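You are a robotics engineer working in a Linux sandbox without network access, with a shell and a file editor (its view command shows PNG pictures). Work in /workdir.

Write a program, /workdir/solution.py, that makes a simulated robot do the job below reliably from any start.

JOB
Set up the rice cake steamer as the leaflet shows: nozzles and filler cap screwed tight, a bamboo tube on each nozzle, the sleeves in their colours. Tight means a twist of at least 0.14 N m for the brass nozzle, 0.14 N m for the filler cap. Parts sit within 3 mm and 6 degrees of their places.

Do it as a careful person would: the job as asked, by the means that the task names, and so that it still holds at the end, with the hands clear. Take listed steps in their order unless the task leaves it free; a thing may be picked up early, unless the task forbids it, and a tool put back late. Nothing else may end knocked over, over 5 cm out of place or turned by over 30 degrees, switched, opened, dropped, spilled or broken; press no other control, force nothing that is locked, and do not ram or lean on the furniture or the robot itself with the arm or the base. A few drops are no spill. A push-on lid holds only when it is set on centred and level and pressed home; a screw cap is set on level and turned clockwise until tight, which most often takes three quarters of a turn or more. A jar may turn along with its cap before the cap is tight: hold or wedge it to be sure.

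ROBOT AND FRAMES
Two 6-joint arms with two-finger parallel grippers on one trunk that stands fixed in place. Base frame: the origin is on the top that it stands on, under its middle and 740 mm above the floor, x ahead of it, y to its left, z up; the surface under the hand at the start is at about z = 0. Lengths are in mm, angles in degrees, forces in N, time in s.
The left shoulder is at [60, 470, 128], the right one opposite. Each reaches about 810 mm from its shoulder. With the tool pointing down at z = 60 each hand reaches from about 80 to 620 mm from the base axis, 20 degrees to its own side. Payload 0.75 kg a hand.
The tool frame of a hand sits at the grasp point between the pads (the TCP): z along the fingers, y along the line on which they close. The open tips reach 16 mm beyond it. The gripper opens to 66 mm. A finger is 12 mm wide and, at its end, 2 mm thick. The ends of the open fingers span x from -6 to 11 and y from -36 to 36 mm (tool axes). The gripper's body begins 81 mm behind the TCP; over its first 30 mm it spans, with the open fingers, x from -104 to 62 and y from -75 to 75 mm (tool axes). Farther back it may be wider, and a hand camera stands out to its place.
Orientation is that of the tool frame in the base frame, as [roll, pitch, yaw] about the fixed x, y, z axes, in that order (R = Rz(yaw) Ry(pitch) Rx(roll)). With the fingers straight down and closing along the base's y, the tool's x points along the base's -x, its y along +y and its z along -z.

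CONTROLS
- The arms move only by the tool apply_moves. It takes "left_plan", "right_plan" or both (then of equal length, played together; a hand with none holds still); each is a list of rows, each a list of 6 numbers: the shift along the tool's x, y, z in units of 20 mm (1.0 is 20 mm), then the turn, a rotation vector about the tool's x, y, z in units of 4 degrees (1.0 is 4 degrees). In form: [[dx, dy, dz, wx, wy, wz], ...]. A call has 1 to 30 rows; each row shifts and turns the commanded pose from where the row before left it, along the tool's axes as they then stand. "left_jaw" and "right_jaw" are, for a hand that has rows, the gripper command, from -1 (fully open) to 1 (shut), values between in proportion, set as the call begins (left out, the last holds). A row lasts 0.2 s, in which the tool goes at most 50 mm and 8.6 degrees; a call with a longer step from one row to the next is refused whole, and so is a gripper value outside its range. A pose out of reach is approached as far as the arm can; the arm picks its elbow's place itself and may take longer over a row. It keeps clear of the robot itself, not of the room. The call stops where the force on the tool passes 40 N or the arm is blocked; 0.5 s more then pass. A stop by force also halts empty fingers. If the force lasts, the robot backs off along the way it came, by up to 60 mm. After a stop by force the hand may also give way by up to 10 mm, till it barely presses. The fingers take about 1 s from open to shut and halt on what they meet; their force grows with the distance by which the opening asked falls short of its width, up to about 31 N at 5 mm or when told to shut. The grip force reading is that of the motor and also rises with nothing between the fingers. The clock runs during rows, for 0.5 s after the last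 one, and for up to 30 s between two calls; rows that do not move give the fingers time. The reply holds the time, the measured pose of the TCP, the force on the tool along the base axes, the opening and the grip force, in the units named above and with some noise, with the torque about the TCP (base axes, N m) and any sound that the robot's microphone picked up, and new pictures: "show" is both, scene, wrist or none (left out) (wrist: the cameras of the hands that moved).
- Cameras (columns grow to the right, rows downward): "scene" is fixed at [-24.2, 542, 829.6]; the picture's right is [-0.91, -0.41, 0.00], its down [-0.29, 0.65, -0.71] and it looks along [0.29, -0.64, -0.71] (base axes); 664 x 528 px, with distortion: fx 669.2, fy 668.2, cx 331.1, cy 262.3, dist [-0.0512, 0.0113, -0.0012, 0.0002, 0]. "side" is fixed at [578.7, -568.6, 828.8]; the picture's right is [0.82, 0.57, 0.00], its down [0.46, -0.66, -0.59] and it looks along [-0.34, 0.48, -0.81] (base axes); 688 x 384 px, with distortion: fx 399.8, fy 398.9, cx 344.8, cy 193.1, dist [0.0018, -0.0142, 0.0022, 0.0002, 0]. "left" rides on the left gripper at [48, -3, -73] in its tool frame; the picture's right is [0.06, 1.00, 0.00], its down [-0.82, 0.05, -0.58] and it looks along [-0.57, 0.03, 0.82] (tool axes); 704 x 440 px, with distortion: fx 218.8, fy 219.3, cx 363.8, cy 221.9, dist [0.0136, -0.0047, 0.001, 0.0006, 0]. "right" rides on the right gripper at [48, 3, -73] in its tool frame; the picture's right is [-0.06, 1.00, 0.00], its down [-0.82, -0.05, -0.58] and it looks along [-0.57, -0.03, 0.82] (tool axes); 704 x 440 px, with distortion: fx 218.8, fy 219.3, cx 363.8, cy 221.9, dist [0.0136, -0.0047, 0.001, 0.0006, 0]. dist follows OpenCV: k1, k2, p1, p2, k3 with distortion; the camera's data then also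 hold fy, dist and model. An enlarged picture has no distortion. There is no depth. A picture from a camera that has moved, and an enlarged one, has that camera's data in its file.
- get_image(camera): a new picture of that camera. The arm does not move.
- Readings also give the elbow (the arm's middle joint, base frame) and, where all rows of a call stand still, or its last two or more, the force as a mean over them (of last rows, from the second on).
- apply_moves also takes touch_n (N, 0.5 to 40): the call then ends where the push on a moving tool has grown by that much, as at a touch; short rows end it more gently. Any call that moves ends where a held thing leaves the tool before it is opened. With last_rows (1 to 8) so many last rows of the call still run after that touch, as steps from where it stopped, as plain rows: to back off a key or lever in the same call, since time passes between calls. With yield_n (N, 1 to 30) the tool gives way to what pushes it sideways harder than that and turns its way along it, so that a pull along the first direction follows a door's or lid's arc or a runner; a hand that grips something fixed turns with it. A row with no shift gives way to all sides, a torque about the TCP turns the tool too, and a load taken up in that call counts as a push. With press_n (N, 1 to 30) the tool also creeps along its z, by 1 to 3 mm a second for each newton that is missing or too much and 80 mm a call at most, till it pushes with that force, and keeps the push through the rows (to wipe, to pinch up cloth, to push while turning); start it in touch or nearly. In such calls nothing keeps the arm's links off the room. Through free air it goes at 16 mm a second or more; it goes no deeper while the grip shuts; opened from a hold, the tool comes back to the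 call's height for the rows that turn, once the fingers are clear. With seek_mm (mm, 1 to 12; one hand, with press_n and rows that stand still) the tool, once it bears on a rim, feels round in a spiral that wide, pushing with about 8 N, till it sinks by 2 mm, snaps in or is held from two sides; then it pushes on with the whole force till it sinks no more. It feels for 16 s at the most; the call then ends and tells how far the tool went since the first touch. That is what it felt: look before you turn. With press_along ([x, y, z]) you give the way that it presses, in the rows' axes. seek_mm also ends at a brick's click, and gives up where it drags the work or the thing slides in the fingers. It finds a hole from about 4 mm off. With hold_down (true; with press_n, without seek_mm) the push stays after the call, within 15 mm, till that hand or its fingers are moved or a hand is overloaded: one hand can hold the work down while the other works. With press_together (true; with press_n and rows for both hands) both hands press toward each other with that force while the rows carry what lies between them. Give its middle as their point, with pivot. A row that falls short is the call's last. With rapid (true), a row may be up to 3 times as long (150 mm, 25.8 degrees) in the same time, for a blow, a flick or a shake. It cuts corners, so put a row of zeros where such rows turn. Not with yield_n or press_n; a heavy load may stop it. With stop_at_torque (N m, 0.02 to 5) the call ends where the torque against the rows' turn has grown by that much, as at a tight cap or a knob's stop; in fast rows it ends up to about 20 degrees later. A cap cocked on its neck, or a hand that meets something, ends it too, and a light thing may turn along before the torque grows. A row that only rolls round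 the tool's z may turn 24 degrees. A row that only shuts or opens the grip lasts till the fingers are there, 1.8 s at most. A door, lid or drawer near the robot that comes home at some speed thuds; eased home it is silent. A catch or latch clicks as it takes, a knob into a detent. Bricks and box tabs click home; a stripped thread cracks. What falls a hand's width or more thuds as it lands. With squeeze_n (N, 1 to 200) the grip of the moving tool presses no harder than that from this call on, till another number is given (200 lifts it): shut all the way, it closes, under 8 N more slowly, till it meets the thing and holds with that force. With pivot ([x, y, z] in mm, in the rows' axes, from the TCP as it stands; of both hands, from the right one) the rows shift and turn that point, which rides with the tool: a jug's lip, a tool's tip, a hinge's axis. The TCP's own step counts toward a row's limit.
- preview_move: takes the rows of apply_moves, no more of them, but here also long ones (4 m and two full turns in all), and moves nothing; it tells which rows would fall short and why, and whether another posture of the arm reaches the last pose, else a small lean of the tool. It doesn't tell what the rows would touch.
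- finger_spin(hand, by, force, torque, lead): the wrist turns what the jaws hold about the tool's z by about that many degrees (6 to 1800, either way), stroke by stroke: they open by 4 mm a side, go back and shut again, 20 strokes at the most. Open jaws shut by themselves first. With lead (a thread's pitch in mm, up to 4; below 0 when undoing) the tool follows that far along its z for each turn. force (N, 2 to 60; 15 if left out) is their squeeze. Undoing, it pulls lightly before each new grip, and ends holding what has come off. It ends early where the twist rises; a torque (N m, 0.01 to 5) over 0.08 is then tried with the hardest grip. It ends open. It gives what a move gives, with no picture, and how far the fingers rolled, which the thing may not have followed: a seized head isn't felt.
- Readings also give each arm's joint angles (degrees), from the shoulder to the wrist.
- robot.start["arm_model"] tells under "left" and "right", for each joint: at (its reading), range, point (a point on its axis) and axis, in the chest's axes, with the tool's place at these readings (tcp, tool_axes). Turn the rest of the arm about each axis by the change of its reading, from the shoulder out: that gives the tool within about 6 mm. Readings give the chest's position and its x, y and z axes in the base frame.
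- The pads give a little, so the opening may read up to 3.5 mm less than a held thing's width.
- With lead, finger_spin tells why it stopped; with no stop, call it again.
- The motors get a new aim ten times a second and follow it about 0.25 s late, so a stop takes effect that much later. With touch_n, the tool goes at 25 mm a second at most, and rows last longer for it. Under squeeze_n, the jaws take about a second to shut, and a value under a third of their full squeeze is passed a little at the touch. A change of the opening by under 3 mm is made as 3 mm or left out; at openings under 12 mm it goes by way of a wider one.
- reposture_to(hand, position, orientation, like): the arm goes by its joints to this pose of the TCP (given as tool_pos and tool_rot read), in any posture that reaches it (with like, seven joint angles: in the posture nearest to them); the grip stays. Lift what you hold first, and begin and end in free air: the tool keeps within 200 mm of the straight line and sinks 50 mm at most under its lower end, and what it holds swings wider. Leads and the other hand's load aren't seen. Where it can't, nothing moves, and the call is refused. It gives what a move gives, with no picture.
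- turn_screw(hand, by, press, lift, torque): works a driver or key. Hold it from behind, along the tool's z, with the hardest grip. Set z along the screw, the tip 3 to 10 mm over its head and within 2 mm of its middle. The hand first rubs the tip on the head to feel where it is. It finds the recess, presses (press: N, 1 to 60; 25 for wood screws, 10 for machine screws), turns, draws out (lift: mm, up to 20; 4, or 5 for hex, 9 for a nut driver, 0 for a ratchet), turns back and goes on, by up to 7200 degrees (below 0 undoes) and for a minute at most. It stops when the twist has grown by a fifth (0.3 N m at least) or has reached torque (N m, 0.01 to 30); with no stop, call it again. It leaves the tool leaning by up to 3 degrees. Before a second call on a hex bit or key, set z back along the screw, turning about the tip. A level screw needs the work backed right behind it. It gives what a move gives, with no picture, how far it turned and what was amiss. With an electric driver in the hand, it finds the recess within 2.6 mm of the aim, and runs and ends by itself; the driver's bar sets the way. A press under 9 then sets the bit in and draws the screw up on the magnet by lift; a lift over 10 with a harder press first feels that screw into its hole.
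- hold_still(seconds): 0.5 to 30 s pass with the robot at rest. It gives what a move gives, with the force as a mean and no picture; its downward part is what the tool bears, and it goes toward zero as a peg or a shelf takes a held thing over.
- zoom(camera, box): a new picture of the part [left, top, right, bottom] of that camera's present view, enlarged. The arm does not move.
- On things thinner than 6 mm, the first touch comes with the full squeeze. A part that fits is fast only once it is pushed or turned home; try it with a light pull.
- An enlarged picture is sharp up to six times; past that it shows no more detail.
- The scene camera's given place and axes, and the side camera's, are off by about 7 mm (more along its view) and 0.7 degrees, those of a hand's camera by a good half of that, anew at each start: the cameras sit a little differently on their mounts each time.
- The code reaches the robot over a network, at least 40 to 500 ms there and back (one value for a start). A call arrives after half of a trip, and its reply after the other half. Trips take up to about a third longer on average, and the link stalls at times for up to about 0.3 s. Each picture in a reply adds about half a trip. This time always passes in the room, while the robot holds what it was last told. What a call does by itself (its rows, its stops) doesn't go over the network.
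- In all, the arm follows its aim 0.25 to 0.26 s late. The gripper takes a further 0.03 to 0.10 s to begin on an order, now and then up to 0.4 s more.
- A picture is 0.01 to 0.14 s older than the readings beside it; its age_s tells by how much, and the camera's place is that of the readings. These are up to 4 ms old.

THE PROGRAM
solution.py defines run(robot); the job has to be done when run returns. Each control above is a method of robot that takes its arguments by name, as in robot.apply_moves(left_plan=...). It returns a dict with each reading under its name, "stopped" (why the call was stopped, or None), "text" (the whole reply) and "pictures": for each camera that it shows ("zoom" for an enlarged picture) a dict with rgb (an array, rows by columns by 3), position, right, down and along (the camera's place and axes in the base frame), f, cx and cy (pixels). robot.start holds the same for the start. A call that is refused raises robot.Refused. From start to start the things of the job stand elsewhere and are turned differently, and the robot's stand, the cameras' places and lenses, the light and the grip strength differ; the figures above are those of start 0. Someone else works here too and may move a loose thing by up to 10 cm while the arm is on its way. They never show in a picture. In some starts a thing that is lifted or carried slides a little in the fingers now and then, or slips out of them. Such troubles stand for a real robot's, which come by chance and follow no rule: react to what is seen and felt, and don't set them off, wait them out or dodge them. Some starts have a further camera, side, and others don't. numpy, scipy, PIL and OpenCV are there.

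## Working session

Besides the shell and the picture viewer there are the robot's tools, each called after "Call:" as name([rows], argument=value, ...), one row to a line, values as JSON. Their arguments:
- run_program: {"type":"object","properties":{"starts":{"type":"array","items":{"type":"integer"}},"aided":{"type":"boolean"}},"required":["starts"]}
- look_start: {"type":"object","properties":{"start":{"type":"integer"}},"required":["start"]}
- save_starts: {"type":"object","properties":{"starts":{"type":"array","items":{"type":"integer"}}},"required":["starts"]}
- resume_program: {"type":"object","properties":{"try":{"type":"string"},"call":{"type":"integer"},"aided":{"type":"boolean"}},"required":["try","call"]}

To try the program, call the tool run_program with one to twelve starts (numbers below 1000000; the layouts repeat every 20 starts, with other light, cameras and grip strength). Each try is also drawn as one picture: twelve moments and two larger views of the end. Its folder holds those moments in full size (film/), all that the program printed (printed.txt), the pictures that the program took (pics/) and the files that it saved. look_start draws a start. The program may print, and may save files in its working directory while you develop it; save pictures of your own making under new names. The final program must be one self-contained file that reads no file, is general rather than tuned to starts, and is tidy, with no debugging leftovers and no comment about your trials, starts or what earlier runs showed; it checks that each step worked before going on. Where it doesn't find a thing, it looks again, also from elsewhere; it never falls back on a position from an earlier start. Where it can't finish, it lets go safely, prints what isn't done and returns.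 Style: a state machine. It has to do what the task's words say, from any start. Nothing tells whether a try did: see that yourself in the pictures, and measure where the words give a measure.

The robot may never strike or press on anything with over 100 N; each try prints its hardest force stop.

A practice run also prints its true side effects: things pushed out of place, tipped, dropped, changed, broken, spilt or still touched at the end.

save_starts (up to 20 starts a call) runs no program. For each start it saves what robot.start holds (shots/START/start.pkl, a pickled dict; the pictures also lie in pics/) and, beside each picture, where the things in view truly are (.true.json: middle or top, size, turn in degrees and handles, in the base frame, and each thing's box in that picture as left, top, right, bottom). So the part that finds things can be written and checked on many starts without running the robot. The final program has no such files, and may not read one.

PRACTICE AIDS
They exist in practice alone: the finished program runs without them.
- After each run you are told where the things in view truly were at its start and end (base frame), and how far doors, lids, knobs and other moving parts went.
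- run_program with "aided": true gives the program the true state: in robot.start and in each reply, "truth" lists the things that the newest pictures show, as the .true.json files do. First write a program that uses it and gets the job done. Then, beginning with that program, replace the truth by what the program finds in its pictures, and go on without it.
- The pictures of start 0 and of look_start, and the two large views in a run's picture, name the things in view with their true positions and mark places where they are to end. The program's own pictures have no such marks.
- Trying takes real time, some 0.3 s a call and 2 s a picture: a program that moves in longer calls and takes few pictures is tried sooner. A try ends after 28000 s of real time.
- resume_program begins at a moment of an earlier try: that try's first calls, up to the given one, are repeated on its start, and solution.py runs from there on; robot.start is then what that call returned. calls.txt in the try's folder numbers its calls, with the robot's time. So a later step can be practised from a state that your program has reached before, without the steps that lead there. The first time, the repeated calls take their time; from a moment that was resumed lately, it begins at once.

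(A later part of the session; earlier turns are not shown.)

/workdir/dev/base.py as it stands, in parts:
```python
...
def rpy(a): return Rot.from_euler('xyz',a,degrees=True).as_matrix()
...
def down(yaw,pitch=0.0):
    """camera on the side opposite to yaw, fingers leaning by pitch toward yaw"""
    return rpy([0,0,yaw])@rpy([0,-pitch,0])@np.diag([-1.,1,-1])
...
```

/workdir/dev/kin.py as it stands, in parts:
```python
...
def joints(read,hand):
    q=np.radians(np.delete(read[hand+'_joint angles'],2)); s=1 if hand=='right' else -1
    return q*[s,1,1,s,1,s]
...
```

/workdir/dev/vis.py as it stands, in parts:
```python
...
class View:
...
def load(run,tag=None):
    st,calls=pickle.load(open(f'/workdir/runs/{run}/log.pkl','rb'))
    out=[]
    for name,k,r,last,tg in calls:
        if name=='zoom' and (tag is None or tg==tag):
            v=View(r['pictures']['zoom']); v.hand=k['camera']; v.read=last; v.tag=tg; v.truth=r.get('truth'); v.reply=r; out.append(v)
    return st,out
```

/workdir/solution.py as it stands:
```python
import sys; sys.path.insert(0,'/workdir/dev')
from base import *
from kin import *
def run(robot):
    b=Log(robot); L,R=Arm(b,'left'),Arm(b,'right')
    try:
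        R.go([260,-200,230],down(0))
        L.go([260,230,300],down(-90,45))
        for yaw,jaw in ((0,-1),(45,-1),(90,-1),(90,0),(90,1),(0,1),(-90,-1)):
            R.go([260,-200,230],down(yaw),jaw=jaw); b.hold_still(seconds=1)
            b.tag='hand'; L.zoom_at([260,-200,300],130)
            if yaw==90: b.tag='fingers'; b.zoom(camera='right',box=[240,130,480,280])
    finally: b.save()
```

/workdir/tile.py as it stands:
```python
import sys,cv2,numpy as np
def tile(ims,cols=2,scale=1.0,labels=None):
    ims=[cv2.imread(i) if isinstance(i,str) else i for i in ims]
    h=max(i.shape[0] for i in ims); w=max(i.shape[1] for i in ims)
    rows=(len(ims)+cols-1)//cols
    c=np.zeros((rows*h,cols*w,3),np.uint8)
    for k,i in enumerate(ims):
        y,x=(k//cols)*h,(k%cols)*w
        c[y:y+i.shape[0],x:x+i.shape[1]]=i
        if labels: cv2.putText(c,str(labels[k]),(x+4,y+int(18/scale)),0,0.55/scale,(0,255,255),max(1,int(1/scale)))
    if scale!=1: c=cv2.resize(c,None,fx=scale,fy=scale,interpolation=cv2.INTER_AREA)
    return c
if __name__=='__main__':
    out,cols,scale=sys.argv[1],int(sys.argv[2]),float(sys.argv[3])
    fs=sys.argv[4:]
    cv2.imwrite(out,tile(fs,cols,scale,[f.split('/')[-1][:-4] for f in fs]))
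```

View /workdir/v/a.png

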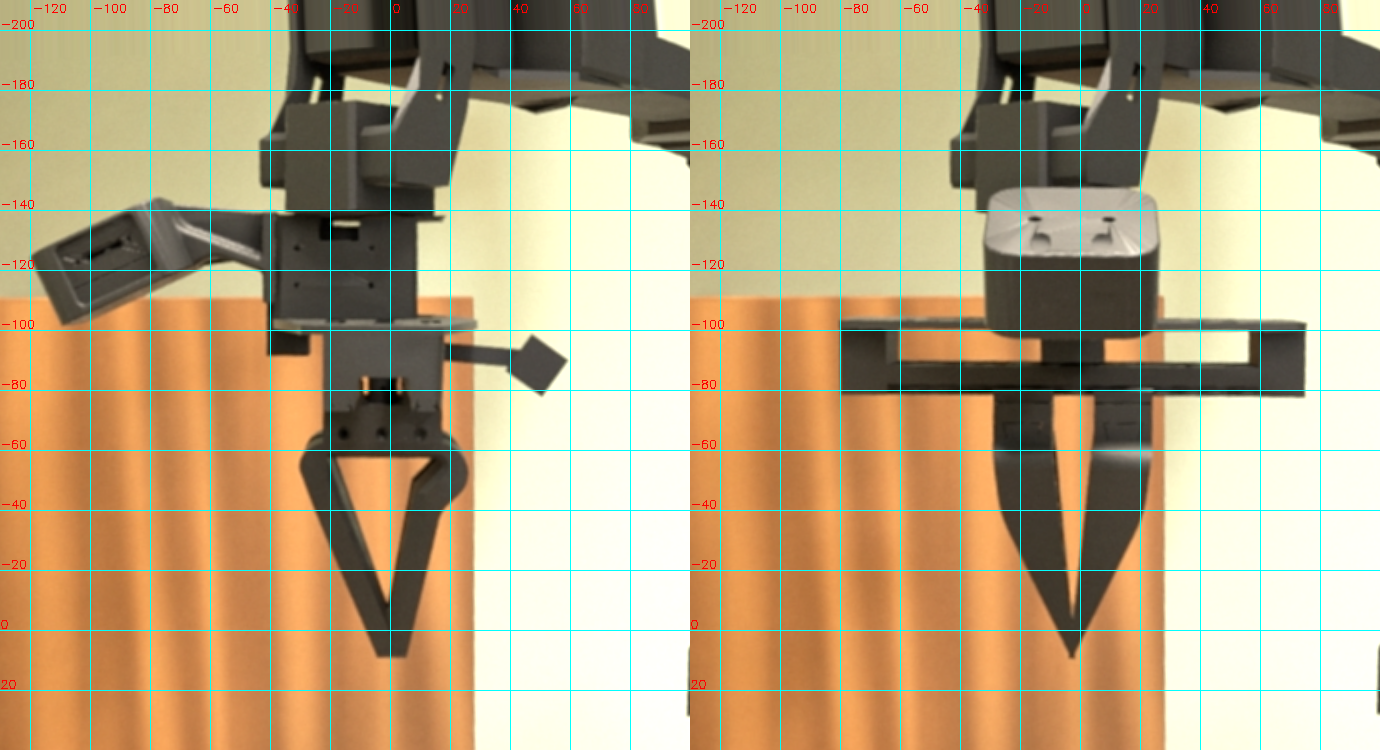

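```bash
cd /workdir
cat > dev/t1.py <<'E'
import sys; sys.path.insert(0,'/workdir/dev'); sys.path.insert(0,'/workdir')
from vis import *; from tile import tile
np.set_printoptions(precision=4,suppress=True,linewidth=200)
st,fs=load('006_start3','fingers')
p=st['pictures']['right']; print({k:v for k,v in p.items() if k!='rgb'})
print({k:v for k,v in fs[0].reply['pictures']['zoom'].items() if k!='rgb'}); print(fs[0].reply.keys(), fs[0].reply['text'])
R=rpy(st['right_tool_rot']); v=View(p); print(R.T@v.R, R.T@(v.c-st['right_tool_pos']))
for v in fs[:1]:
    R=rpy(v.read['right_tool_rot']); print(R.T@v.R, R.T@(v.c-v.read['right_tool_pos']))
print({k:v for k,v in fs[1].read.items() if k not in('text',)})
for s in range(0,20,3):
    st=pickle.load(open(f'shots/{s}/start.pkl','rb'))
    for h in('left','right'):
        p=st['pictures'][h]; R=rpy(st[h+'_tool_rot']); v=View(p); print(s,h,(R.T@v.R)[:,2], R.T@(v.c-st[h+'_tool_pos']),p['f'],p['cx'],p['cy'],st[h+'_tool_pos'],st[h+'_tool_rot'],st['chest position'])
print(st['arm_model'])
E
python3 dev/t1.py
```

```text
{'position': array([ 276.3, -138.2,  359.7]), 'right': array([ 0.0551,  0.9985, -0.0119]), 'down': array([ 0.8216, -0.0386,  0.5687]), 'along': array([ 0.5674, -0.0412, -0.8225]), 'f': 218.8, 'cx': 363.8, 'cy': 221.9, 'fy': 219.3, 'dist': array([ 0.0136, -0.0047,  0.001 ,  0.0006,  0.    ]), 'model': 'radial', 'age_s': 0.026}
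{'position': array([ 257.3, -247.2,  302.4]), 'right': array([-0.9981,  0.0627,  0.0014]), 'down': array([0.0521, 0.8179, 0.573 ]), 'along': array([ 0.0348,  0.5719, -0.8196]), 'f': 643.9, 'cx': 363.3, 'cy': 270.2, 'age_s': 0.042}
dict_keys(['stopped', 'text', '2.94 times; it has an f, cx and cy of its own', 'pictures']) 2.94 times; it has an f, cx and cy of its own
[[-0.0587 -0.8165 -0.5744]
 [ 0.9983 -0.0485 -0.0331]
 [-0.0008 -0.5753  0.8179]] [ 47.0336   3.1577 -74.0365]
[[-0.0592 -0.8161 -0.5749]
 [ 0.9982 -0.0473 -0.0356]
 [ 0.0019 -0.576   0.8175]] [ 47.3668   2.5936 -73.9265]
{'stopped': None, 't': 17.8, 'left_tool_pos': [260.5, 231.3, 299.2], 'left_tool_rot': [180.0, 45.3, 90.0], 'left_force': [1.7, -1.5, 1.0], 'left_mean force': [2.57, -1.66, 1.01], 'left_ft_torque': [0.06, -0.05, 0.04], 'left_opening': 66.0, 'left_gripper_force': 0.1, 'left_joint angles': [25.7, -25.8, 0.0, 112.8, 41.7, 74.3, -69.2], 'left_elbow': [-9.0, 503.1, 424.0], 'right_tool_pos': [260.1, -199.8, 228.3], 'right_tool_rot': [180.0, 0.0, -90.2], 'right_force': [3.8, 5.3, 2.8], 'right_mean force': [3.97, 5.37, 2.47], 'right_ft_torque': [-0.21, 0.2, 0.0], 'right_opening': 32.9, 'right_gripper_force': 0.1, 'right_joint angles': [53.5, -4.4, 0.0, 95.1, 0.0, 89.4, -36.3], 'right_elbow': [82.0, -441.1, 432.1], 'chest position': [0.1, 0.1, 128.0], 'chest axes': [[1.0, 0.0, 0.0], [0.0, 1.0, 0.0], [0.0, 0.0, 1.0]], 'pictures': {}}
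0 left [-0.5738  0.0337  0.8183] [ 47.6328  -3.0229 -74.0532] 218.8 363.8 221.9 [387.0, 386.9, 311.8] [179.8, -0.8, 179.9] [0.0, 0.1, 127.9]
0 right [-0.5742 -0.0344  0.818 ] [ 47.8316   2.9642 -73.7271] 218.8 363.8 221.9 [287.3, -206.5, 314.9] [-179.3, -0.5, -179.8] [0.0, 0.1, 127.9]
3 left [-0.5752  0.0357  0.8172] [ 48.0575  -3.242  -74.146 ] 218.8 363.8 221.9 [324.5, 139.1, 283.2] [179.3, -0.6, 179.7] [0.1, 0.1, 128.0]
3 right [-0.5744 -0.0331  0.8179] [ 47.0336   3.1577 -74.0365] 218.8 363.8 221.9 [322.7, -142.1, 285.3] [-179.3, -0.5, -179.8] [0.1, 0.1, 128.0]
6 left [-0.5729  0.0348  0.8189] [ 47.6362  -2.5293 -74.1297] 218.8 363.8 221.9 [346.8, 65.6, 244.8] [179.2, -0.5, 179.8] [-0.0, -0.2, 128.0]
6 right [-0.5731 -0.0338  0.8188] [ 47.732    2.4706 -74.1162] 218.8 363.8 221.9 [304.6, -178.7, 282.1] [-179.4, -0.5, -179.7] [-0.0, -0.2, 128.0]
9 left [-0.5744  0.0339  0.8179] [ 47.9301  -3.0398 -74.3272] 218.8 363.8 221.9 [326.7, 133.8, 245.7] [179.3, -0.5, 179.7] [-0.2, -0.0, 127.9]
9 right [-0.5751 -0.0347  0.8174] [ 47.3668   3.3233 -74.4617] 218.8 363.8 221.9 [312.5, -163.5, 245.9] [-179.2, -0.6, -179.8] [-0.2, -0.0, 127.9]
12 left [-0.5742  0.0352  0.8179] [ 47.5311  -2.8377 -74.3283] 218.8 363.8 221.9 [301.4, 184.3, 246.5] [179.3, -0.5, 179.7] [0.0, -0.1, 128.1]
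12 right [-0.5742 -0.0333  0.818 ] [ 48.3318   3.0359 -73.8306] 218.8 363.8 221.9 [331.6, -121.6, 245.3] [-179.2, -0.5, -179.8] [0.0, -0.1, 128.1]
15 left [-0.5745  0.0342  0.8178] [ 47.7633  -3.4289 -74.159 ] 218.8 363.8 221.9 [341.1, 89.4, 243.9] [179.2, -0.6, 179.8] [0.2, -0.0, 128.1]
15 right [-0.5732 -0.034   0.8187] [ 47.764    3.3181 -74.0357] 218.8 363.8 221.9 [351.2, -270.8, 245.6] [-179.5, -0.6, -179.8] [0.2, -0.0, 128.1]
18 left [-0.5744  0.0337  0.8179] [ 48.1889  -2.8879 -74.6644] 218.8 363.8 221.9 [347.9, 53.6, 243.7] [179.2, -0.7, 179.6] [-0.1, -0.1, 128.1]
18 right [-0.574  -0.0348  0.8181] [ 47.0374   2.6848 -74.2245] 218.8 363.8 221.9 [296.5, -192.1, 306.7] [-179.4, -0.5, -179.8] [-0.1, -0.1, 128.1]
{'left': {'at': [55.31, 38.81, 0.0, 27.87, 0.15, 114.38, 54.9], 'range': [[-175.0, 175.0], [-104.0, 70.0], [0.0, 0.0], [2.0, 178.0], [-175.0, 175.0], [-105.0, 126.0], [-175.0, 175.0]], 'point': [[60.0, 470.0, -48.0], [60.0, 470.0, 0.0], [60.0, 470.0, 0.0], [193.4, 277.3, 196.5], [297.9, 126.3, 275.7], [350.2, 50.7, 315.3], [348.9, 52.2, 210.5]], 'axis': [[0.0, 0.0, -1.0], [0.8222, 0.5691, 0.0], [0.0, 0.0, 0.0], [0.8222, 0.5691, 0.0], [-0.5226, 0.7551, -0.3959], [0.8228, 0.5683, -0.0024], [0.0125, -0.0139, 0.9998]], 'slides': [False, False, False, False, False, False, False], 'tcp': [347.8, 53.5, 115.6], 'tool_axes': [[-0.9999, 0.0073, 0.0118], [0.0075, 0.9999, 0.0138], [-0.0117, 0.0139, -0.9998]]}, 'right': {'at': [49.59, 3.84, 0.0, 70.07, 0.01, 106.91, 49.33], 'range': [[-175.0, 175.0], [-104.0, 70.0], [0.0, 0.0], [2.0, 178.0], [-175.0, 175.0], [-105.0, 126.0], [-175.0, 175.0]], 'point': [[60.0, -470.0, -48.0], [60.0, -470.0, 0.0], [60.0, -470.0, 0.0], [111.5, -409.5, 295.4], [236.1, -263.1, 350.8], [298.4, -190.0, 378.5], [297.4, -191.1, 273.8]], 'axis': [[0.0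, 0.0, 1.0], [-0.7615, 0.6482, 0.0], [0.0, 0.0, 0.0], [-0.7615, 0.6482, 0.0], [0.6228, 0.7316, 0.2772], [-0.7615, 0.6482, 0.0002], [-0.0093, -0.0106, -0.9999]], 'slides': [False, False, False, False, False, False, False], 'tcp': [296.6, -192.1, 178.8], 'tool_axes': [[-1.0, -0.0039, 0.0086], [-0.0039, 0.9999, -0.0106], [-0.0085, -0.0106, -0.9999]]}}
```

```bash
mkdir -p /workdir/src && cd /workdir && cat > build.py <<'E'
import glob,sys
open('/workdir/dev/core.py','w').write('\n\n'.join(open(f).read() for f in sorted(glob.glob('/workdir/src/*.py'))))
if 'final' in sys.argv: open('/workdir/solution.py','w').write(open('/workdir/dev/core.py').read())
E
cat > src/10_geometry.py <<'E'
"""Sets up the rice cake steamer: filler cap, nozzles, tubes, sleeves.

Lengths are in mm and angles in radians. A pose is a 4 x 4 matrix, in the base frame unless said otherwise.
"""
import itertools
from dataclasses import dataclass, field

import cv2
import numpy as np

DEG = np.pi / 180
UP = np.array([0.0, 0.0, 1.0])


class Setback(Exception):
    """A step did not work; it may be tried again."""


# ---------------------------------------------------------------- geometry

def turn(vector):
    """Rotation matrix of a rotation vector."""
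    return cv2.Rodrigues(np.asarray(vector, float))[0]


def turn_of(matrix):
    """Rotation vector of a rotation matrix or pose."""
    return cv2.Rodrigues(np.ascontiguousarray(matrix[:3, :3]))[0].ravel()


def about_y(angle):
    c, s = np.cos(angle), np.sin(angle)
    return np.array([[c, 0, s], [0, 1, 0], [-s, 0, c]])


def about_z(angle):
    c, s = np.cos(angle), np.sin(angle)
    return np.array([[c, -s, 0], [s, c, 0], [0, 0, 1]])


def pose(rotation=None, position=(0, 0, 0)):
    result = np.eye(4)
    result[:3, 3] = position
    if rotation is not None:
        result[:3, :3] = rotation
    return result


def shift(*position):
    return pose(None, position)


def inverse(frame):
    return pose(frame[:3, :3].T, -frame[:3, :3].T @ frame[:3, 3])


def place(frame, points):
    """Points given in a frame, expressed in that frame's parent."""
    return np.asarray(points, float) @ frame[:3, :3].T + frame[:3, 3]


def nudge(twist, pivot=(0, 0, 0)):
    """The pose that turns by twist[:3] about the pivot and shifts by twist[3:]."""
    rotation = turn(twist[:3])
    return pose(rotation, twist[3:] + pivot - rotation @ pivot)


def twist_of(frame, pivot=(0, 0, 0)):
    return np.r_[turn_of(frame), place(frame, pivot) - pivot]


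def unit(vectors):
    return vectors / (np.linalg.norm(vectors, axis=-1, keepdims=True) + 1e-12)


def upright(frame):
    """The nearest pose whose z points straight up."""
    return pose(about_z(heading(frame)), frame[:3, 3])


def heading(frame):
    return np.arctan2(frame[1, 0] - frame[0, 1], frame[0, 0] + frame[1, 1])


def tilt(frame):
    return np.arccos(np.clip(frame[2, 2], -1, 1))


def pointing(azimuth, lean=0.0):
    """Tool orientation: fingers down, leaning toward the azimuth, camera on the other side."""
    return about_z(azimuth) @ about_y(-lean) @ np.diag([-1.0, 1.0, -1.0])


# ---------------------------------------------------------------- arm kinematics

UPPER_ARM = np.array([59.55, 0.0, 300.0])
FOREARM = 300.0
HAND = 199.7
JOINT_LOW = np.array([-172, -100, 20, -150, 12, -172]) * DEG
JOINT_HIGH = np.array([172, 68, 172, 150, 123, 172]) * DEG


def chain(shoulder, joints):
    """Tool pose, and a point on and the direction of each joint's axis."""
    waist = about_z(joints[0])
    forearm = waist @ about_y(joints[1] + joints[2])
    rolled = forearm @ about_z(joints[3])
    hand = rolled @ about_y(joints[4]) @ about_z(joints[5])
    elbow = shoulder + waist @ about_y(joints[1]) @ UPPER_ARM
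    wrist = elbow + forearm[:, 2] * FOREARM
    points = np.array([shoulder, shoulder, elbow, wrist, wrist, wrist])
    axes = np.array([UP, waist[:, 1], waist[:, 1], forearm[:, 2], rolled[:, 1], hand[:, 2]])
    return pose(hand, wrist + hand[:, 2] * HAND), points, axes


def joints_for(shoulder, tool):
    """Elbow-up joint angles for a tool pose; stretched toward it where it is too far."""
    wrist = tool[:3, 3] - tool[:3, 2] * HAND - shoulder
    upper, crank = np.linalg.norm(UPPER_ARM), np.arctan2(UPPER_ARM[0], UPPER_ARM[2])
    bend = np.arccos(np.clip((wrist @ wrist - upper ** 2 - FOREARM ** 2) / (2 * upper * FOREARM), -1, 1))
    waist = np.arctan2(wrist[1], wrist[0])
    pitch = (np.arctan2(np.hypot(*wrist[:2]), wrist[2])
             - np.arctan2(FOREARM * np.sin(bend), upper + FOREARM * np.cos(bend)))
    hand = (about_z(waist) @ about_y(pitch + bend)).T @ tool[:3, :3]
    return np.array([waist, pitch - crank, bend + crank, np.arctan2(hand[1, 2], hand[0, 2]),
                     tilt(hand), np.arctan2(hand[2, 1], -hand[2, 0])])
E
cat > src/20_fit.py <<'E'
# ---------------------------------------------------------------- pictures and outline fitting

# Kinds of edge: the colour direction in which the inner side differs from the outer one.
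ANY, BRASS, BORE, DARK, RICE = range(5)
EDGE_COLOURS = unit(np.array([(0, 0, 0), (.45, .15, -.88), (-.8, -.6, 0), (-1, -1, -1), (-.7, -.7, 0)], np.float32))


class View:
    """An undistorted picture with its camera's pose."""

    def __init__(self, picture):
        self.f, self.middle = picture["f"], np.array([picture["cx"], picture["cy"]])
        rgb = picture["rgb"]
        if picture.get("dist") is not None:
            ideal = np.array([[self.f, 0, picture["cx"]], [0, self.f, picture["cy"]], [0, 0, 1]])
            real = ideal.copy()
            real[1, 1] = picture["fy"]
            rgb = cv2.undistort(rgb, real, np.array(picture["dist"]), None, ideal)
        self.image = rgb.astype(np.float32)
        self.size = np.array(rgb.shape[1::-1])
        u, _, v = np.linalg.svd(np.array([picture["right"], picture["down"], picture["along"]]).T)
        self.pose = pose(u @ v, picture["position"])
        self.masked = np.zeros(rgb.shape[:2], np.uint8)
        self.joints = None
        self.maps = {}

    def pixels(self, local):
        return self.middle + self.f * local[..., :2] / np.maximum(local[..., 2:], 1.0)

    def project(self, points):
        return self.pixels(place(inverse(self.pose), points))

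    def rays(self, pixels):
        flat = (np.asarray(pixels, float) - self.middle) / self.f
        return np.concatenate([flat, np.ones(flat.shape[:-1] + (1,))], -1) @ self.pose[:3, :3].T

    def at_height(self, pixels, z):
        rays = self.rays(pixels)
        return self.pose[:3, 3] + rays * (z - self.pose[2, 3]) / np.minimum(rays[..., 2:], -1e-3)

    def shows(self, pixels):
        inside = ((pixels > 3) & (pixels < self.size - 4)).all(-1)
        column, row = np.moveaxis(np.clip(pixels, 0, self.size - 1).astype(int), -1, 0)
        return inside & (self.masked[row, column] == 0)

    def colours(self, pixels):
        grid = pixels.astype(np.float32).reshape(len(pixels), -1, 2)
        found = cv2.remap(self.image, grid, None, cv2.INTER_LINEAR, borderMode=cv2.BORDER_REPLICATE)
        return found.reshape(pixels.shape[:-1] + (3,))

    def mask(self, points, margin):
        """Leaves the hull of these points out of all fits."""
        hull = cv2.convexHull(np.clip(self.project(points), -2e4, 2e4).astype(np.int32))
        cv2.fillConvexPoly(self.masked, hull, 1)
        cv2.polylines(self.masked, [hull], True, 1, int(2 * margin) + 1)


class Solid:
    """Body of revolution. Its profile of (r, z[, kind of a visible crease]) runs over the top, outward and down."""

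    def __init__(self, profile, kind=ANY, hollow=0.0):
        self.rz = np.array([point[:2] for point in profile], float)
        self.creases = [point[2] if len(point) > 2 else None for point in profile]
        self.kind, self.hollow = kind, hollow
        steps = np.diff(self.rz, axis=0)
        self.lengths, self.along = np.linalg.norm(steps, axis=1), unit(steps)
        self.normals = self.along[:, ::-1] * [-1, 1]
        self.radius, self.low, self.high = self.rz[:, 0].max(), self.rz[:, 1].min(), self.rz[:, 1].max()
        wall = [i for i in range(self.rz[:, 1].argmax(), len(steps)) if steps[i, 1] < 0]
        self.wall = np.array([self.rz[i + j] + [0, 2e-3 * j - 1e-3] for i in wall for j in (0, 1)])[::-1]

    def contains(self, points, margin):
        r, z = np.hypot(points[..., 0], points[..., 1]), points[..., 2]
        within = r < np.interp(z, self.wall[:, 1], self.wall[:, 0]) + margin
        if self.hollow:
            within &= r > self.hollow - margin
        return within & (z > self.low - margin) & (z < self.high + margin)

    def hides(self, points, eye, margin):
        """Which of the points it screens from the eye (all in its own frame)."""
        rays = unit(eye - points)
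        a, b = (rays[:, :2] ** 2).sum(1) + 1e-9, (points[:, :2] * rays[:, :2]).sum(1)
        root = b * b - a * ((points[:, :2] ** 2).sum(1) - (self.radius + max(margin, 0)) ** 2)
        half = np.sqrt(np.maximum(root, 0))
        ends = np.array([self.low - margin, self.high + margin])
        levels = (ends - points[:, 2:]) / np.where(abs(rays[:, 2:]) < 1e-6, 1e-6, rays[:, 2:])
        near = np.maximum(np.maximum((-b - half) / a, levels.min(1)), 1.0)
        far = np.minimum(np.minimum((half - b) / a, levels.max(1)), np.linalg.norm(eye - points, axis=1))
        crossed = (root > 0) & (far > near)
        spans = near[crossed, None] + (far - near)[crossed, None] * np.linspace(0.02, 0.98, 20)
        crossed[crossed] = self.contains(points[crossed, None] + spans[..., None] * rays[crossed, None], margin).any(1)
        return crossed

    def edges(self, eye, step):
        """Points, tangents, outward directions and kinds of the edges that face the eye."""
        found = []
        away, bearing = max(np.hypot(*eye[:2]), 1e-6), np.arctan2(eye[1], eye[0])
        for i in range(1, len(self.rz) - 1):
            r, z = self.rz[i]
            count = int(np.clip(2 * np.pi * r / step, 14, 110))
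            out = circle(count, bearing + np.pi / count)
            before, after = (n[0] * (out @ eye - r) + n[1] * (eye[2] - z) > 0 for n in self.normals[i - 1:i + 1])
            rim = (before != after) & (self.along[i] @ self.normals[i - 1] < -1e-6)
            cases = [(rim, self.normals[i - 1] + self.normals[i], self.kind)]
            if self.creases[i] is not None:
                cases.append((before & after, self.along[i - 1] + self.along[i], self.creases[i]))
            for chosen, outward, kind in cases:
                u = out[chosen]
                found.append((u * r + UP * z, u[:, [1, 0, 2]] * [-1, 1, 0], u * outward[0] + UP * outward[1],
                              np.full(len(u), kind)))
        for (r, z), (nr, nz), along, length in zip(self.rz, self.normals, self.along, self.lengths):
            grazing = (nr * r + nz * (z - eye[2])) / (max(nr, 0.5) * away)
            if nr < 0.5 or length < 0.6 * step or abs(grazing) > 0.97:
                continue
            count = int(max(1, length / step * away / np.hypot(away, eye[2] - z)))
            rz = [r, z] + np.outer((np.arange(count) + 0.5) / count * length, along)
            for side in (1, -1):
                u = circle(1, bearing + side * np.arccos(grazing)).repeat(count, 0)
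                found.append((u * rz[:, :1] + UP * rz[:, 1:], u * along[0] + UP * along[1], u * nr + UP * nz,
                              np.full(count, self.kind)))
        return [np.concatenate(column) for column in zip(*found)]


class Wire:
    """Straight dark edges, each given by its two ends and its outward direction."""

    def __init__(self, lines):
        share = np.linspace(0.1, 0.9, 9)[:, None]
        start, end, outward = (np.array(column, float)[:, None] for column in zip(*lines))
        arrays = np.broadcast_arrays(start + (end - start) * share, unit(end - start), outward)
        self.samples = [array.reshape(-1, 3) for array in arrays] + [np.full(len(lines) * len(share), DARK)]

    def edges(self, eye, step):
        return self.samples

    def hides(self, points, eye, margin):
        return np.zeros(len(points), bool)


def circle(count, phase=0.0):
    angles = phase + np.arange(count) * 2 * np.pi / count
    return np.stack([np.cos(angles), np.sin(angles), np.zeros(count)], 1)


@dataclass
class Fit:
    """A body's pose as a picture shows it; marks rate the edge samples from 0 to 1."""
    pose: np.ndarray
    marks: np.ndarray
    points: np.ndarray
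    pieces: np.ndarray
    information: np.ndarray = None

    @property
    def score(self):
        return self.marks.sum() / max(len(self.marks), 20)


def outline(view, body, frame, others=(), spacing=5.0):
    """Visible edge samples of a body, a list of (shape, offset). Others, of (shape, pose), may hide some."""
    local = inverse(view.pose) @ frame
    eye = inverse(local)[:3, 3]
    found = []
    for index, (shape, offset) in enumerate(body):
        points, *rest = shape.edges(eye - offset, spacing * np.linalg.norm(eye - offset) / view.f)
        found.append((points + offset, *rest, np.full(len(points), index)))
    points, tangents, outward, kinds, pieces = (np.concatenate(column) for column in zip(*found))
    seen = view.shows(view.pixels(place(local, points))) & (place(local, points)[:, 2] > 15)
    for shape, offset in body:
        seen[seen] = ~shape.hides(points[seen] - offset, eye - offset, -0.4)
    for shape, other in others:
        into = inverse(other) @ frame
        seen[seen] = ~shape.hides(place(into, points[seen]), place(into, eye), 1.0)
    points = points[seen]
    pixels, ahead, beside = (view.pixels(place(local, points + 0.01 * way))
                             for way in (0, tangents[seen], outward[seen]))
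    normals = unit(ahead - pixels)[:, ::-1] * [1, -1]
    normals *= np.where((normals * (beside - pixels)).sum(1) < 0, -1, 1)[:, None]
    return points, pixels, normals, kinds[seen], pieces[seen]


def edge_strength(contrast, brightness):
    return np.tanh(contrast / (4 + 0.14 * brightness))


def nearest_edges(view, pixels, normals, kinds, reach):
    """Offset along each normal of the likeliest edge within reach, and its strength."""
    step, width = (0.5, 1.0) if reach <= 5 else (1.0, 1.5)
    offsets = np.arange(-reach - step, reach + 1.5 * step, step)
    across = (normals[:, ::-1] * [-1, 1])[:, None]
    inner, outer = (sum(view.colours(pixels[:, None] + normals[:, None] * (offsets[:, None] + side) + k * across)
                        for k in (-1.5, 0, 1.5)) / 3 for side in (-width, width))
    contrast = np.where((kinds == ANY)[:, None], np.linalg.norm(inner - outer, axis=2),
                        np.maximum(((inner - outer) * EDGE_COLOURS[kinds][:, None]).sum(2), 0))
    strength = edge_strength(contrast, (inner + outer).mean(2) / 2)
    peaks = (contrast[:, 1:-1] >= contrast[:, :-2]) & (contrast[:, 1:-1] > contrast[:, 2:])
    merit = (strength + 0.15 * contrast / (contrast.max(1, keepdims=True) + 1e-6))[:, 1:-1]
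    merit = merit * peaks * np.exp(-0.5 * (offsets[1:-1] / reach) ** 2)
    rows, best = np.arange(len(pixels)), merit.argmax(1) + 1
    a, b, c = (contrast[rows, best + k] for k in (-1, 0, 1))
    fraction = np.clip(0.5 * (a - c) / np.minimum(a - 2 * b + c, -1e-6), -1, 1)
    return offsets[best] + step * fraction, np.where(merit.max(1) > 0, strength[rows, best], 0)


def refine(view, body, guess, sigma, others=(), pivot=(0, 0, 0), reaches=(8, 5, 3, 2, 2)):
    """Fits a body's outline. Sigma: how far it may turn about the pivot and shift, along its own axes."""
    frame, stiffness = guess, np.diag(1 / np.asarray(sigma, float) ** 2)
    for reach in reaches:
        points, pixels, normals, kinds, pieces = outline(view, body, frame, others)
        if len(points) < 10:
            return Fit(frame, np.zeros(len(points)), points, pieces)
        offsets, strengths = nearest_edges(view, pixels, normals, kinds, reach)
        targets, scale = pixels + normals * offsets[:, None], max(0.5, reach / 4)
        for _ in range(4):
            local = inverse(view.pose) @ frame
            seen = place(local, points)
            errors = ((view.pixels(seen) - targets) * normals).sum(1)
            slopes = np.c_[normals, -(normals * seen[:, :2]).sum(1) / seen[:, 2]] * (view.f / seen[:, 2:])
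            slopes = slopes @ local[:3, :3]
            jacobian = np.c_[np.cross(points - pivot, slopes), slopes]
            weights = (strengths / (1 + (errors / scale) ** 2) / (2 * scale)) ** 2
            information = jacobian.T @ (jacobian * weights[:, None])
            pull = jacobian.T @ (weights * errors) + stiffness @ twist_of(inverse(guess) @ frame, pivot)
            frame = frame @ nudge(-np.linalg.solve(information + stiffness, pull), pivot)
    return Fit(frame, strengths / (1 + (errors / 1.2) ** 4), points, pieces, information)


def edge_map(view, kind, sector):
    """Where the picture has edges of a kind whose normal lies in a 30 degree sector, at a third of its size."""
    if not view.maps:
        smooth = cv2.GaussianBlur(view.image, (0, 0), 1.2)
        view.maps["slopes"] = [cv2.Sobel(smooth, -1, *order, scale=0.28) for order in ((1, 0), (0, 1))]
        view.maps["brightness"] = smooth.mean(2)
    if (kind, sector) not in view.maps:
        dx, dy = view.maps["slopes"]
        c, s = float(np.cos(sector * 30 * DEG)), float(np.sin(sector * 30 * DEG))
        across, along = -(dx * c + dy * s), dx * s - dy * c
        if kind == ANY:
            contrast = np.sqrt((across * across).sum(2)) - 1.5 * np.sqrt((along * along).sum(2))
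        else:
            contrast = across @ EDGE_COLOURS[kind] - 1.5 * abs(along @ EDGE_COLOURS[kind])
        strength = edge_strength(np.maximum(contrast, 0), view.maps["brightness"]).astype(np.float32) ** 2
        strength = cv2.GaussianBlur(cv2.dilate(strength, np.ones((3, 3))), (0, 0), 1.5)
        view.maps[kind, sector] = np.where(view.masked, 0.15, strength)[::3, ::3].astype(np.float32)
    return view.maps[kind, sector]


def peaks_of(votes, count, window=5):
    """The highest local maxima of a map, as (value, column, row)."""
    tops = np.where(votes == cv2.dilate(votes, np.ones((window, window))), votes, -np.inf)
    best = np.argsort(-tops, axis=None)[:count]
    return [(tops.flat[i], i % votes.shape[1], i // votes.shape[1]) for i in best if np.isfinite(tops.flat[i])]


def slides(view, body, frame, others, reach, count):
    """The shifts in the picture, up to reach pixels, at which a body's outline matches best."""
    _, pixels, normals, kinds, _ = outline(view, body, frame, others, spacing=7.0)
    half = int(reach / 3) + 1
    votes = np.zeros((2 * half + 1, 2 * half + 1), np.float32)
    sectors = np.round(np.arctan2(normals[:, 1], normals[:, 0]) / (30 * DEG)).astype(int)
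    sectors %= np.where(kinds == ANY, 6, 12)
    for kind, sector in set(zip(kinds, sectors)):
        padded = cv2.copyMakeBorder(edge_map(view, kind, sector), half, half + 1, half, half + 1,
                                    cv2.BORDER_CONSTANT, value=0.15)
        for column, row in np.round(pixels[(kinds == kind) & (sectors == sector)] / 3).astype(int):
            votes += padded[row:row + 2 * half + 1, column:column + 2 * half + 1]
    return [3.0 * (np.array(cell) - half) for _, *cell in peaks_of(votes, count)]


def locate(view, body, guess, sigma, reach, others=(), pivot=(0, 0, 0), level=True, count=3):
    """Searches within reach (mm) of the guess: at the same height if level, else at the same distance."""
    centre, eye = place(guess, pivot), view.pose[:3, 3]
    fits = []
    for slide in slides(view, body, guess, others, reach * view.f / np.linalg.norm(centre - eye), count):
        pixel = view.project(centre) + slide
        if level:
            moved = shift(*(view.at_height(pixel, centre[2]) - centre))
        else:
            moved = nudge(np.r_[np.cross(unit(centre - eye), unit(view.rays(pixel))), 0, 0, 0], eye)
        fits.append(refine(view, body, moved @ guess, sigma, others, pivot, (16, 10, 7, 5, 3, 2, 2)))
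    return max(fits, key=lambda fit: fit.score)
E
cat > src/30_shapes.py <<'E'
# ---------------------------------------------------------------- shapes of the things

# The boiler's frame stands on the table under its middle; x points away from the filler.
SITES = np.array([(13.5, 50.4, 0), (52.15, 0, 0), (13.5, -50.4, 0), (-48.15, 0, 0)])
FILLER = 3
STUD_TOP = 89.0
LID = Solid([(0, 77.2), (80.7, 77.2), (81.8, 76.3), (85.0, 69.6), (0, 69.5)])
STUD = Solid([(0, 89), (2.74, 89, BORE), (4.7, 89), (5, 88.5), (5, 86.5), (5.7, 86), (5.7, 78.6), (0, 78.6)], BRASS)
NECK = Solid([(0, 89), (7.8, 89, BORE), (9.8, 89), (10.7, 87.4), (10.7, 77.9), (0, 77.9)], BRASS)
BOILER_PIVOT = np.array([0, 0, 80.0])

# A part's frame lies in the middle of its foot.
SHAPES = {
    "cap": Solid([(0, 19), (18, 19), (18.5, 18), (18.5, 0), (0, 0)], DARK),
    "nozzle": Solid([(0, 36), (4, 36, BORE), (8.8, 36, ANY), (10.8, 32), (10.8, 15), (15, 15, ANY), (15.7, 14),
                     (15.7, 0), (0, 0)]),
    "tube": Solid([(0, 110), (10.5, 110, RICE), (14, 110), (15, 108), (15, 36), (18, 33), (15, 30), (15, 0), (0, 0)]),
    "sleeve": Solid([(17.5, 0), (16, 1.5), (16, 38.5), (17.5, 40), (18.9, 40), (20.4, 38.5), (20.4, 1.5), (18.9, 0),
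                     (17.5, 0)], hollow=16),
}

# The hand, in the tool frame, with y counted outward from a pad.
FINGERTIPS = np.array([3.3, 0, 16.0])
FINGER_HULL = np.array([(8.8, 0.5, 16), (-2.1, 0.5, 16), (19, 4.5, -33), (20, 23, -33), (28, 5, -45), (28, 26, -47),
                        (-27, 5, -47), (-27, 26, -47), (-22, 23, -33)])
FINGER_EDGES = [((8.8, 0.5, 16), (-2.1, 0.5, 16), (0, -1, 0)), ((8.8, 0.5, 16), (11.4, 5.2, 6), (1, 0, 0.3)),
                ((-2.1, 0.5, 16), (-8.2, 1.7, 1), (0, -1, 0))]


def both_fingers(points, opening):
    """Points of one finger, for the left and the right one."""
    return [(np.asarray(points, float) + [0, opening / 2, 0]) * [1, side, 1] for side in (1, -1)]


def finger_wire(opening):
    starts, ends, outward = zip(*FINGER_EDGES)
    columns = both_fingers(starts, opening), both_fingers(ends, opening), both_fingers(outward, 0)
    return [(Wire(list(zip(*map(np.concatenate, columns)))), np.zeros(3))]
E
python3 build.py; cat > dev/dv.py <<'E'
import sys,pickle,time; sys.path.insert(0,'/workdir/dev'); sys.path.insert(0,'/workdir')
from core import *
import core
from tile import tile
np.set_printoptions(precision=2,suppress=True,linewidth=200)
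def rpy(a): a=np.radians(a); return about_z(a[2])@about_y(a[1])@turn([a[0],0,0])
def draw(v,fits,z=1,gain=1):
    im=cv2.resize(np.clip(v.image*gain,0,255).astype(np.uint8)[:,:,::-1],None,fx=z,fy=z,interpolation=cv2.INTER_CUBIC).copy()
    cs,_=cv2.findContours(v.masked,cv2.RETR_LIST,cv2.CHAIN_APPROX_SIMPLE); cv2.drawContours(im,[(c*z).astype(np.int32) for c in cs],-1,(255,200,0),1)
    for f in fits if isinstance(fits,list) else [fits]:
        if f is None or not len(f.points): continue
        for p,g in zip(v.project(place(f.pose,f.points)),f.marks):
            cv2.circle(im,(int(round(((p[0]+.5)*z-.5)*4)),int(round(((p[1]+.5)*z-.5)*4))),5,(0,255,0) if g>.5 else (255,0,255),-1,cv2.LINE_AA,2)
    return im
def show(ims,cols=3,scale=.65,labels=None,out='a'): cv2.imwrite(f'/workdir/v/{out}.png',tile(ims,cols,scale,labels))
def oldviews(run,tag):
    st,calls=pickle.load(open(f'/workdir/runs/{run}/log.pkl','rb')); out=[]
    for name,k,r,last,tg in calls:
        if name=='zoom' and tg==tag:
            v=View(r['pictures']['zoom']); v.hand=k['camera']; v.read=last; v.truth=r.get('truth'); out.append(v)
    return st,out
def mount(h):
    s=1 if h=='left' else -1; A=np.array([[.059*s,.9983,0],[-.8165,.0483*s,-.5753],[-.5743,.034*s,.8179]]).T; U,_,V=np.linalg.svd(A)
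    return pose(U@V,(47.7,-3*s,-74.15))
E
cat > dev/t1.py <<'E'
from dv import *
cam={'3l':[-0.19,2.48,1.89,0.12,-0.19,-0.15],'3r':[2.67,3.18,-0.91,0.28,0.19,0.05],'9l':[-7.93,-1.8,8.65,0.43,0.02,0.11],'9r':[-2.63,2.23,3.96,-0.24,0.41,0.24],'17l':[-1.7,0.79,1.28,0.33,-0.22,-0.16],'17r':[1.56,2.69,-3.16,0.39,-0.43,-0.39],'6l':[-3.67,-1.44,4.17,0.04,-0.09,-0.07],'6r':[-0.67,2.71,5.83,-0.21,0.22,0.05]}
ims=[]
for run in ['005_start3','005_start9','005_start17','005_start6','006_start3']:
    for v in oldviews(run,'fingers')[1][:2]:
        op=v.read[v.hand+'_opening']; M=mount(v.hand); x=np.array(cam[run[9:]+v.hand[0]])
        v.pose=M.copy(); t0=time.time()
        v.pose=M@pose(turn(x[3:]*DEG))
        f=locate(v,finger_wire(op),np.eye(4),[1e-4]*3+[10]*3,12,pivot=FINGERTIPS,level=False)
        local=inverse(v.pose)@f.pose; tip=place(shift(*x[:3])@v.pose@local,FINGERTIPS)
        print(run,v.hand,op,'%.2f'%f.score,tip,np.degrees(turn_of(f.pose)),'%.2fs'%(time.time()-t0))
        ims.append(draw(v,f,1,1.5)[60:300])
show(ims,2,1)
E
python3 dev/t1.py
```

```text
005_start3 right 66.0 0.50 [ 2.48  0.48 15.16] [ 1.57 -2.27  0.7 ] 0.15s
005_start3 left 66.0 0.55 [ 3.86  0.31 16.12] [0.98 0.46 0.47] 0.16s
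005_start9 right 66.0 0.48 [ 1.65  1.77 19.74] [0.2  0.53 0.12] 0.13s
005_start9 left 66.0 0.45 [-2.02  3.99 27.14] [-3.18  2.   -1.63] 0.13s
005_start17 right 65.9 0.47 [ 2.97  0.64 14.2 ] [ 1.24 -0.98  0.58] 0.14s
005_start17 left 65.9 0.56 [ 2.24 -0.21 15.69] [-0.  0.  0.] 0.15s
005_start6 right 66.1 0.51 [ 1.41  1.47 18.62] [ 0.32 -1.29  0.11] 0.18s
005_start6 left 66.1 0.48 [ 1.27 -1.41 19.9 ] [0.28 0.76 0.11] 0.16s
006_start3 right 66.0 0.47 [ 2.56  0.44 15.08] [ 1.55 -2.01  0.7 ] 0.15s
006_start3 right 32.9 0.57 [ 1.52  0.42 17.34] [ 1.55 -2.01  0.7 ] 0.13s
```

View /workdir/v/a.png

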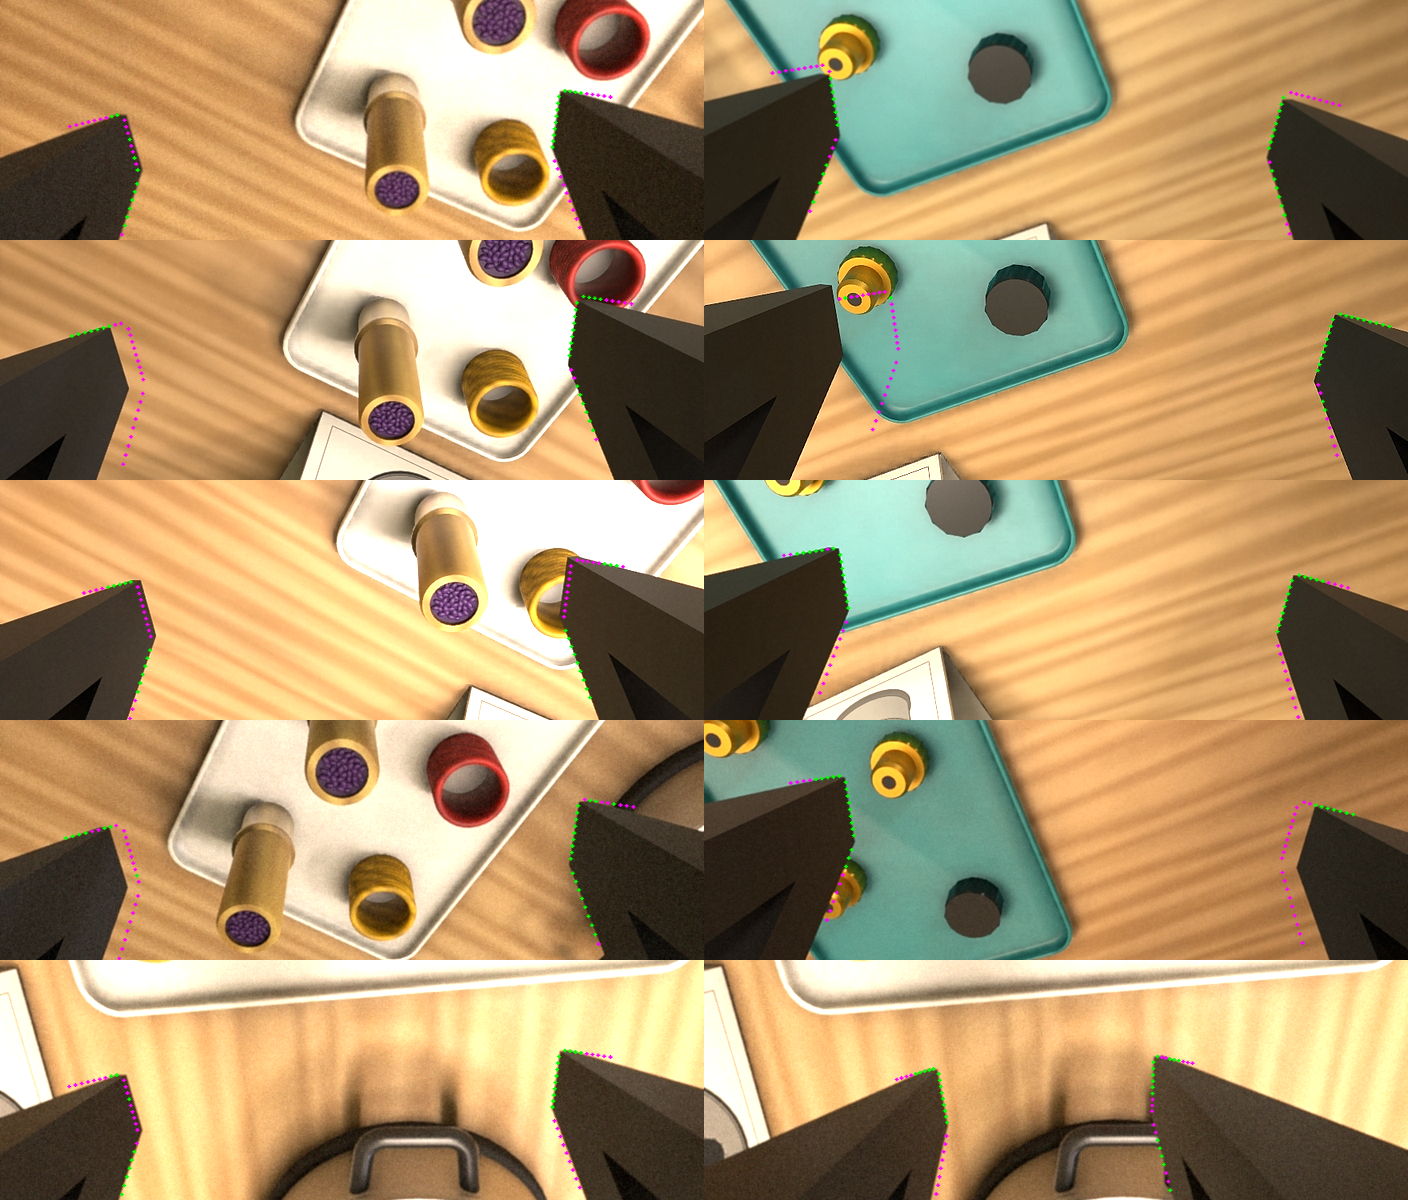

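```bash
cd /workdir && python3 - <<'E'
import re
s=open('src/20_fit.py').read()
old=s[s.index("        pixel = view.project(centre) + slide\n"):s.index("    return max(fits, key=lambda fit: fit.score)")]
new='''        pixel = view.project(centre) + slide
        if level:
            moved = view.at_height(pixel, centre[2])
        else:
            moved = eye + unit(view.rays(pixel)) * np.linalg.norm(centre - eye)
        fits.append(refine(view, body, shift(*moved - centre) @ guess, sigma, others, pivot, (16, 10, 7, 5, 3, 2, 2)))
'''
open('src/20_fit.py','w').write(s.replace(old,new))
E
python3 build.py; cat > dev/t1.py <<'E'
from dv import *
from scipy.optimize import least_squares
cam={'3l':[-0.19,2.48,1.89,0.12,-0.19,-0.15],'3r':[2.67,3.18,-0.91,0.28,0.19,0.05],'9l':[-7.93,-1.8,8.65,0.43,0.02,0.11],'9r':[-2.63,2.23,3.96,-0.24,0.41,0.24],'17l':[-1.7,0.79,1.28,0.33,-0.22,-0.16],'17r':[1.56,2.69,-3.16,0.39,-0.43,-0.39],'6l':[-3.67,-1.44,4.17,0.04,-0.09,-0.07],'6r':[-0.67,2.71,5.83,-0.21,0.22,0.05]}
V=[]
for run in ['005_start3','005_start9','005_start17','005_start6','006_start3']:
    for v in oldviews(run,'fingers')[1][:2]:
        v.op=v.read[v.hand+'_opening']; M=mount(v.hand); x=np.array(cam[run[9:]+v.hand[0]]); v.key=run[9:]+v.hand[0]
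        v.pose=shift(*x[:3])@M@pose(turn(x[3:]*DEG)); V.append(v)
keys=list(cam)
def lines(p):
    A,B=np.array([p[0],p[2],p[3]]),np.array([p[1],p[2],p[3]])
    return [(A,B,(0,-1,0)),(A,A+[p[4],6.,-13],(1,0,.3)),(B,B+[-6.1,p[5],-15],(0,-1,0))]
x=np.r_[8.8,-2.1,.5,16,2.0,1.2,np.zeros(24)]
def body(x,op): core.FINGER_EDGES[:]=lines(x); return finger_wire(op)
for reach in (14,10,6,4,3):
    D=[]
    for v in V:
        T=shift(*x[6:].reshape(-1,3)[keys.index(v.key)])
        P,uv,n,k,_=outline(v,body(x,v.op),T); o,s=nearest_edges(v,uv,n,k,reach); D.append((uv+n*o[:,None],n,s))
    def f(x):
        out=[]
        for v,(t,n,s) in zip(V,D):
            P=body(x,v.op)[0][0].samples[0]+x[6:].reshape(-1,3)[keys.index(v.key)]
            out.append(((v.project(P)-t)*n).sum(1)*s)
        return np.r_[np.concatenate(out),x[6:]/1.]
    r=least_squares(f,x,loss='soft_l1'); x=r.x; print(x[:6],np.median(abs(r.fun)))
print(x[6:].reshape(-1,3)); ims=[]
for v in V:
    f=refine(v,body(x,v.op),shift(*x[6:].reshape(-1,3)[keys.index(v.key)]),[1e-4]*3+[5]*3,pivot=FINGERTIPS); print(v.key,f.score,f.pose[:3,3]); ims.append(draw(v,f,1,1.5)[60:300])
show(ims[:6],2,1)
E
python3 dev/t1.py
```

```text
Traceback (most recent call last):
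  File "/workdir/dev/t1.py", line 26, in <module>
    r=least_squares(f,x,loss='soft_l1'); x=r.x; print(x[:6],np.median(abs(r.fun)))
  File "/workdir/dev/t1.py", line 24, in f
    out.append(((v.project(P)-t)*n).sum(1)*s)
                 ~~~~~~~~~~~~^~
ValueError: operands could not be broadcast together with shapes (54,2) (52,2) 
```

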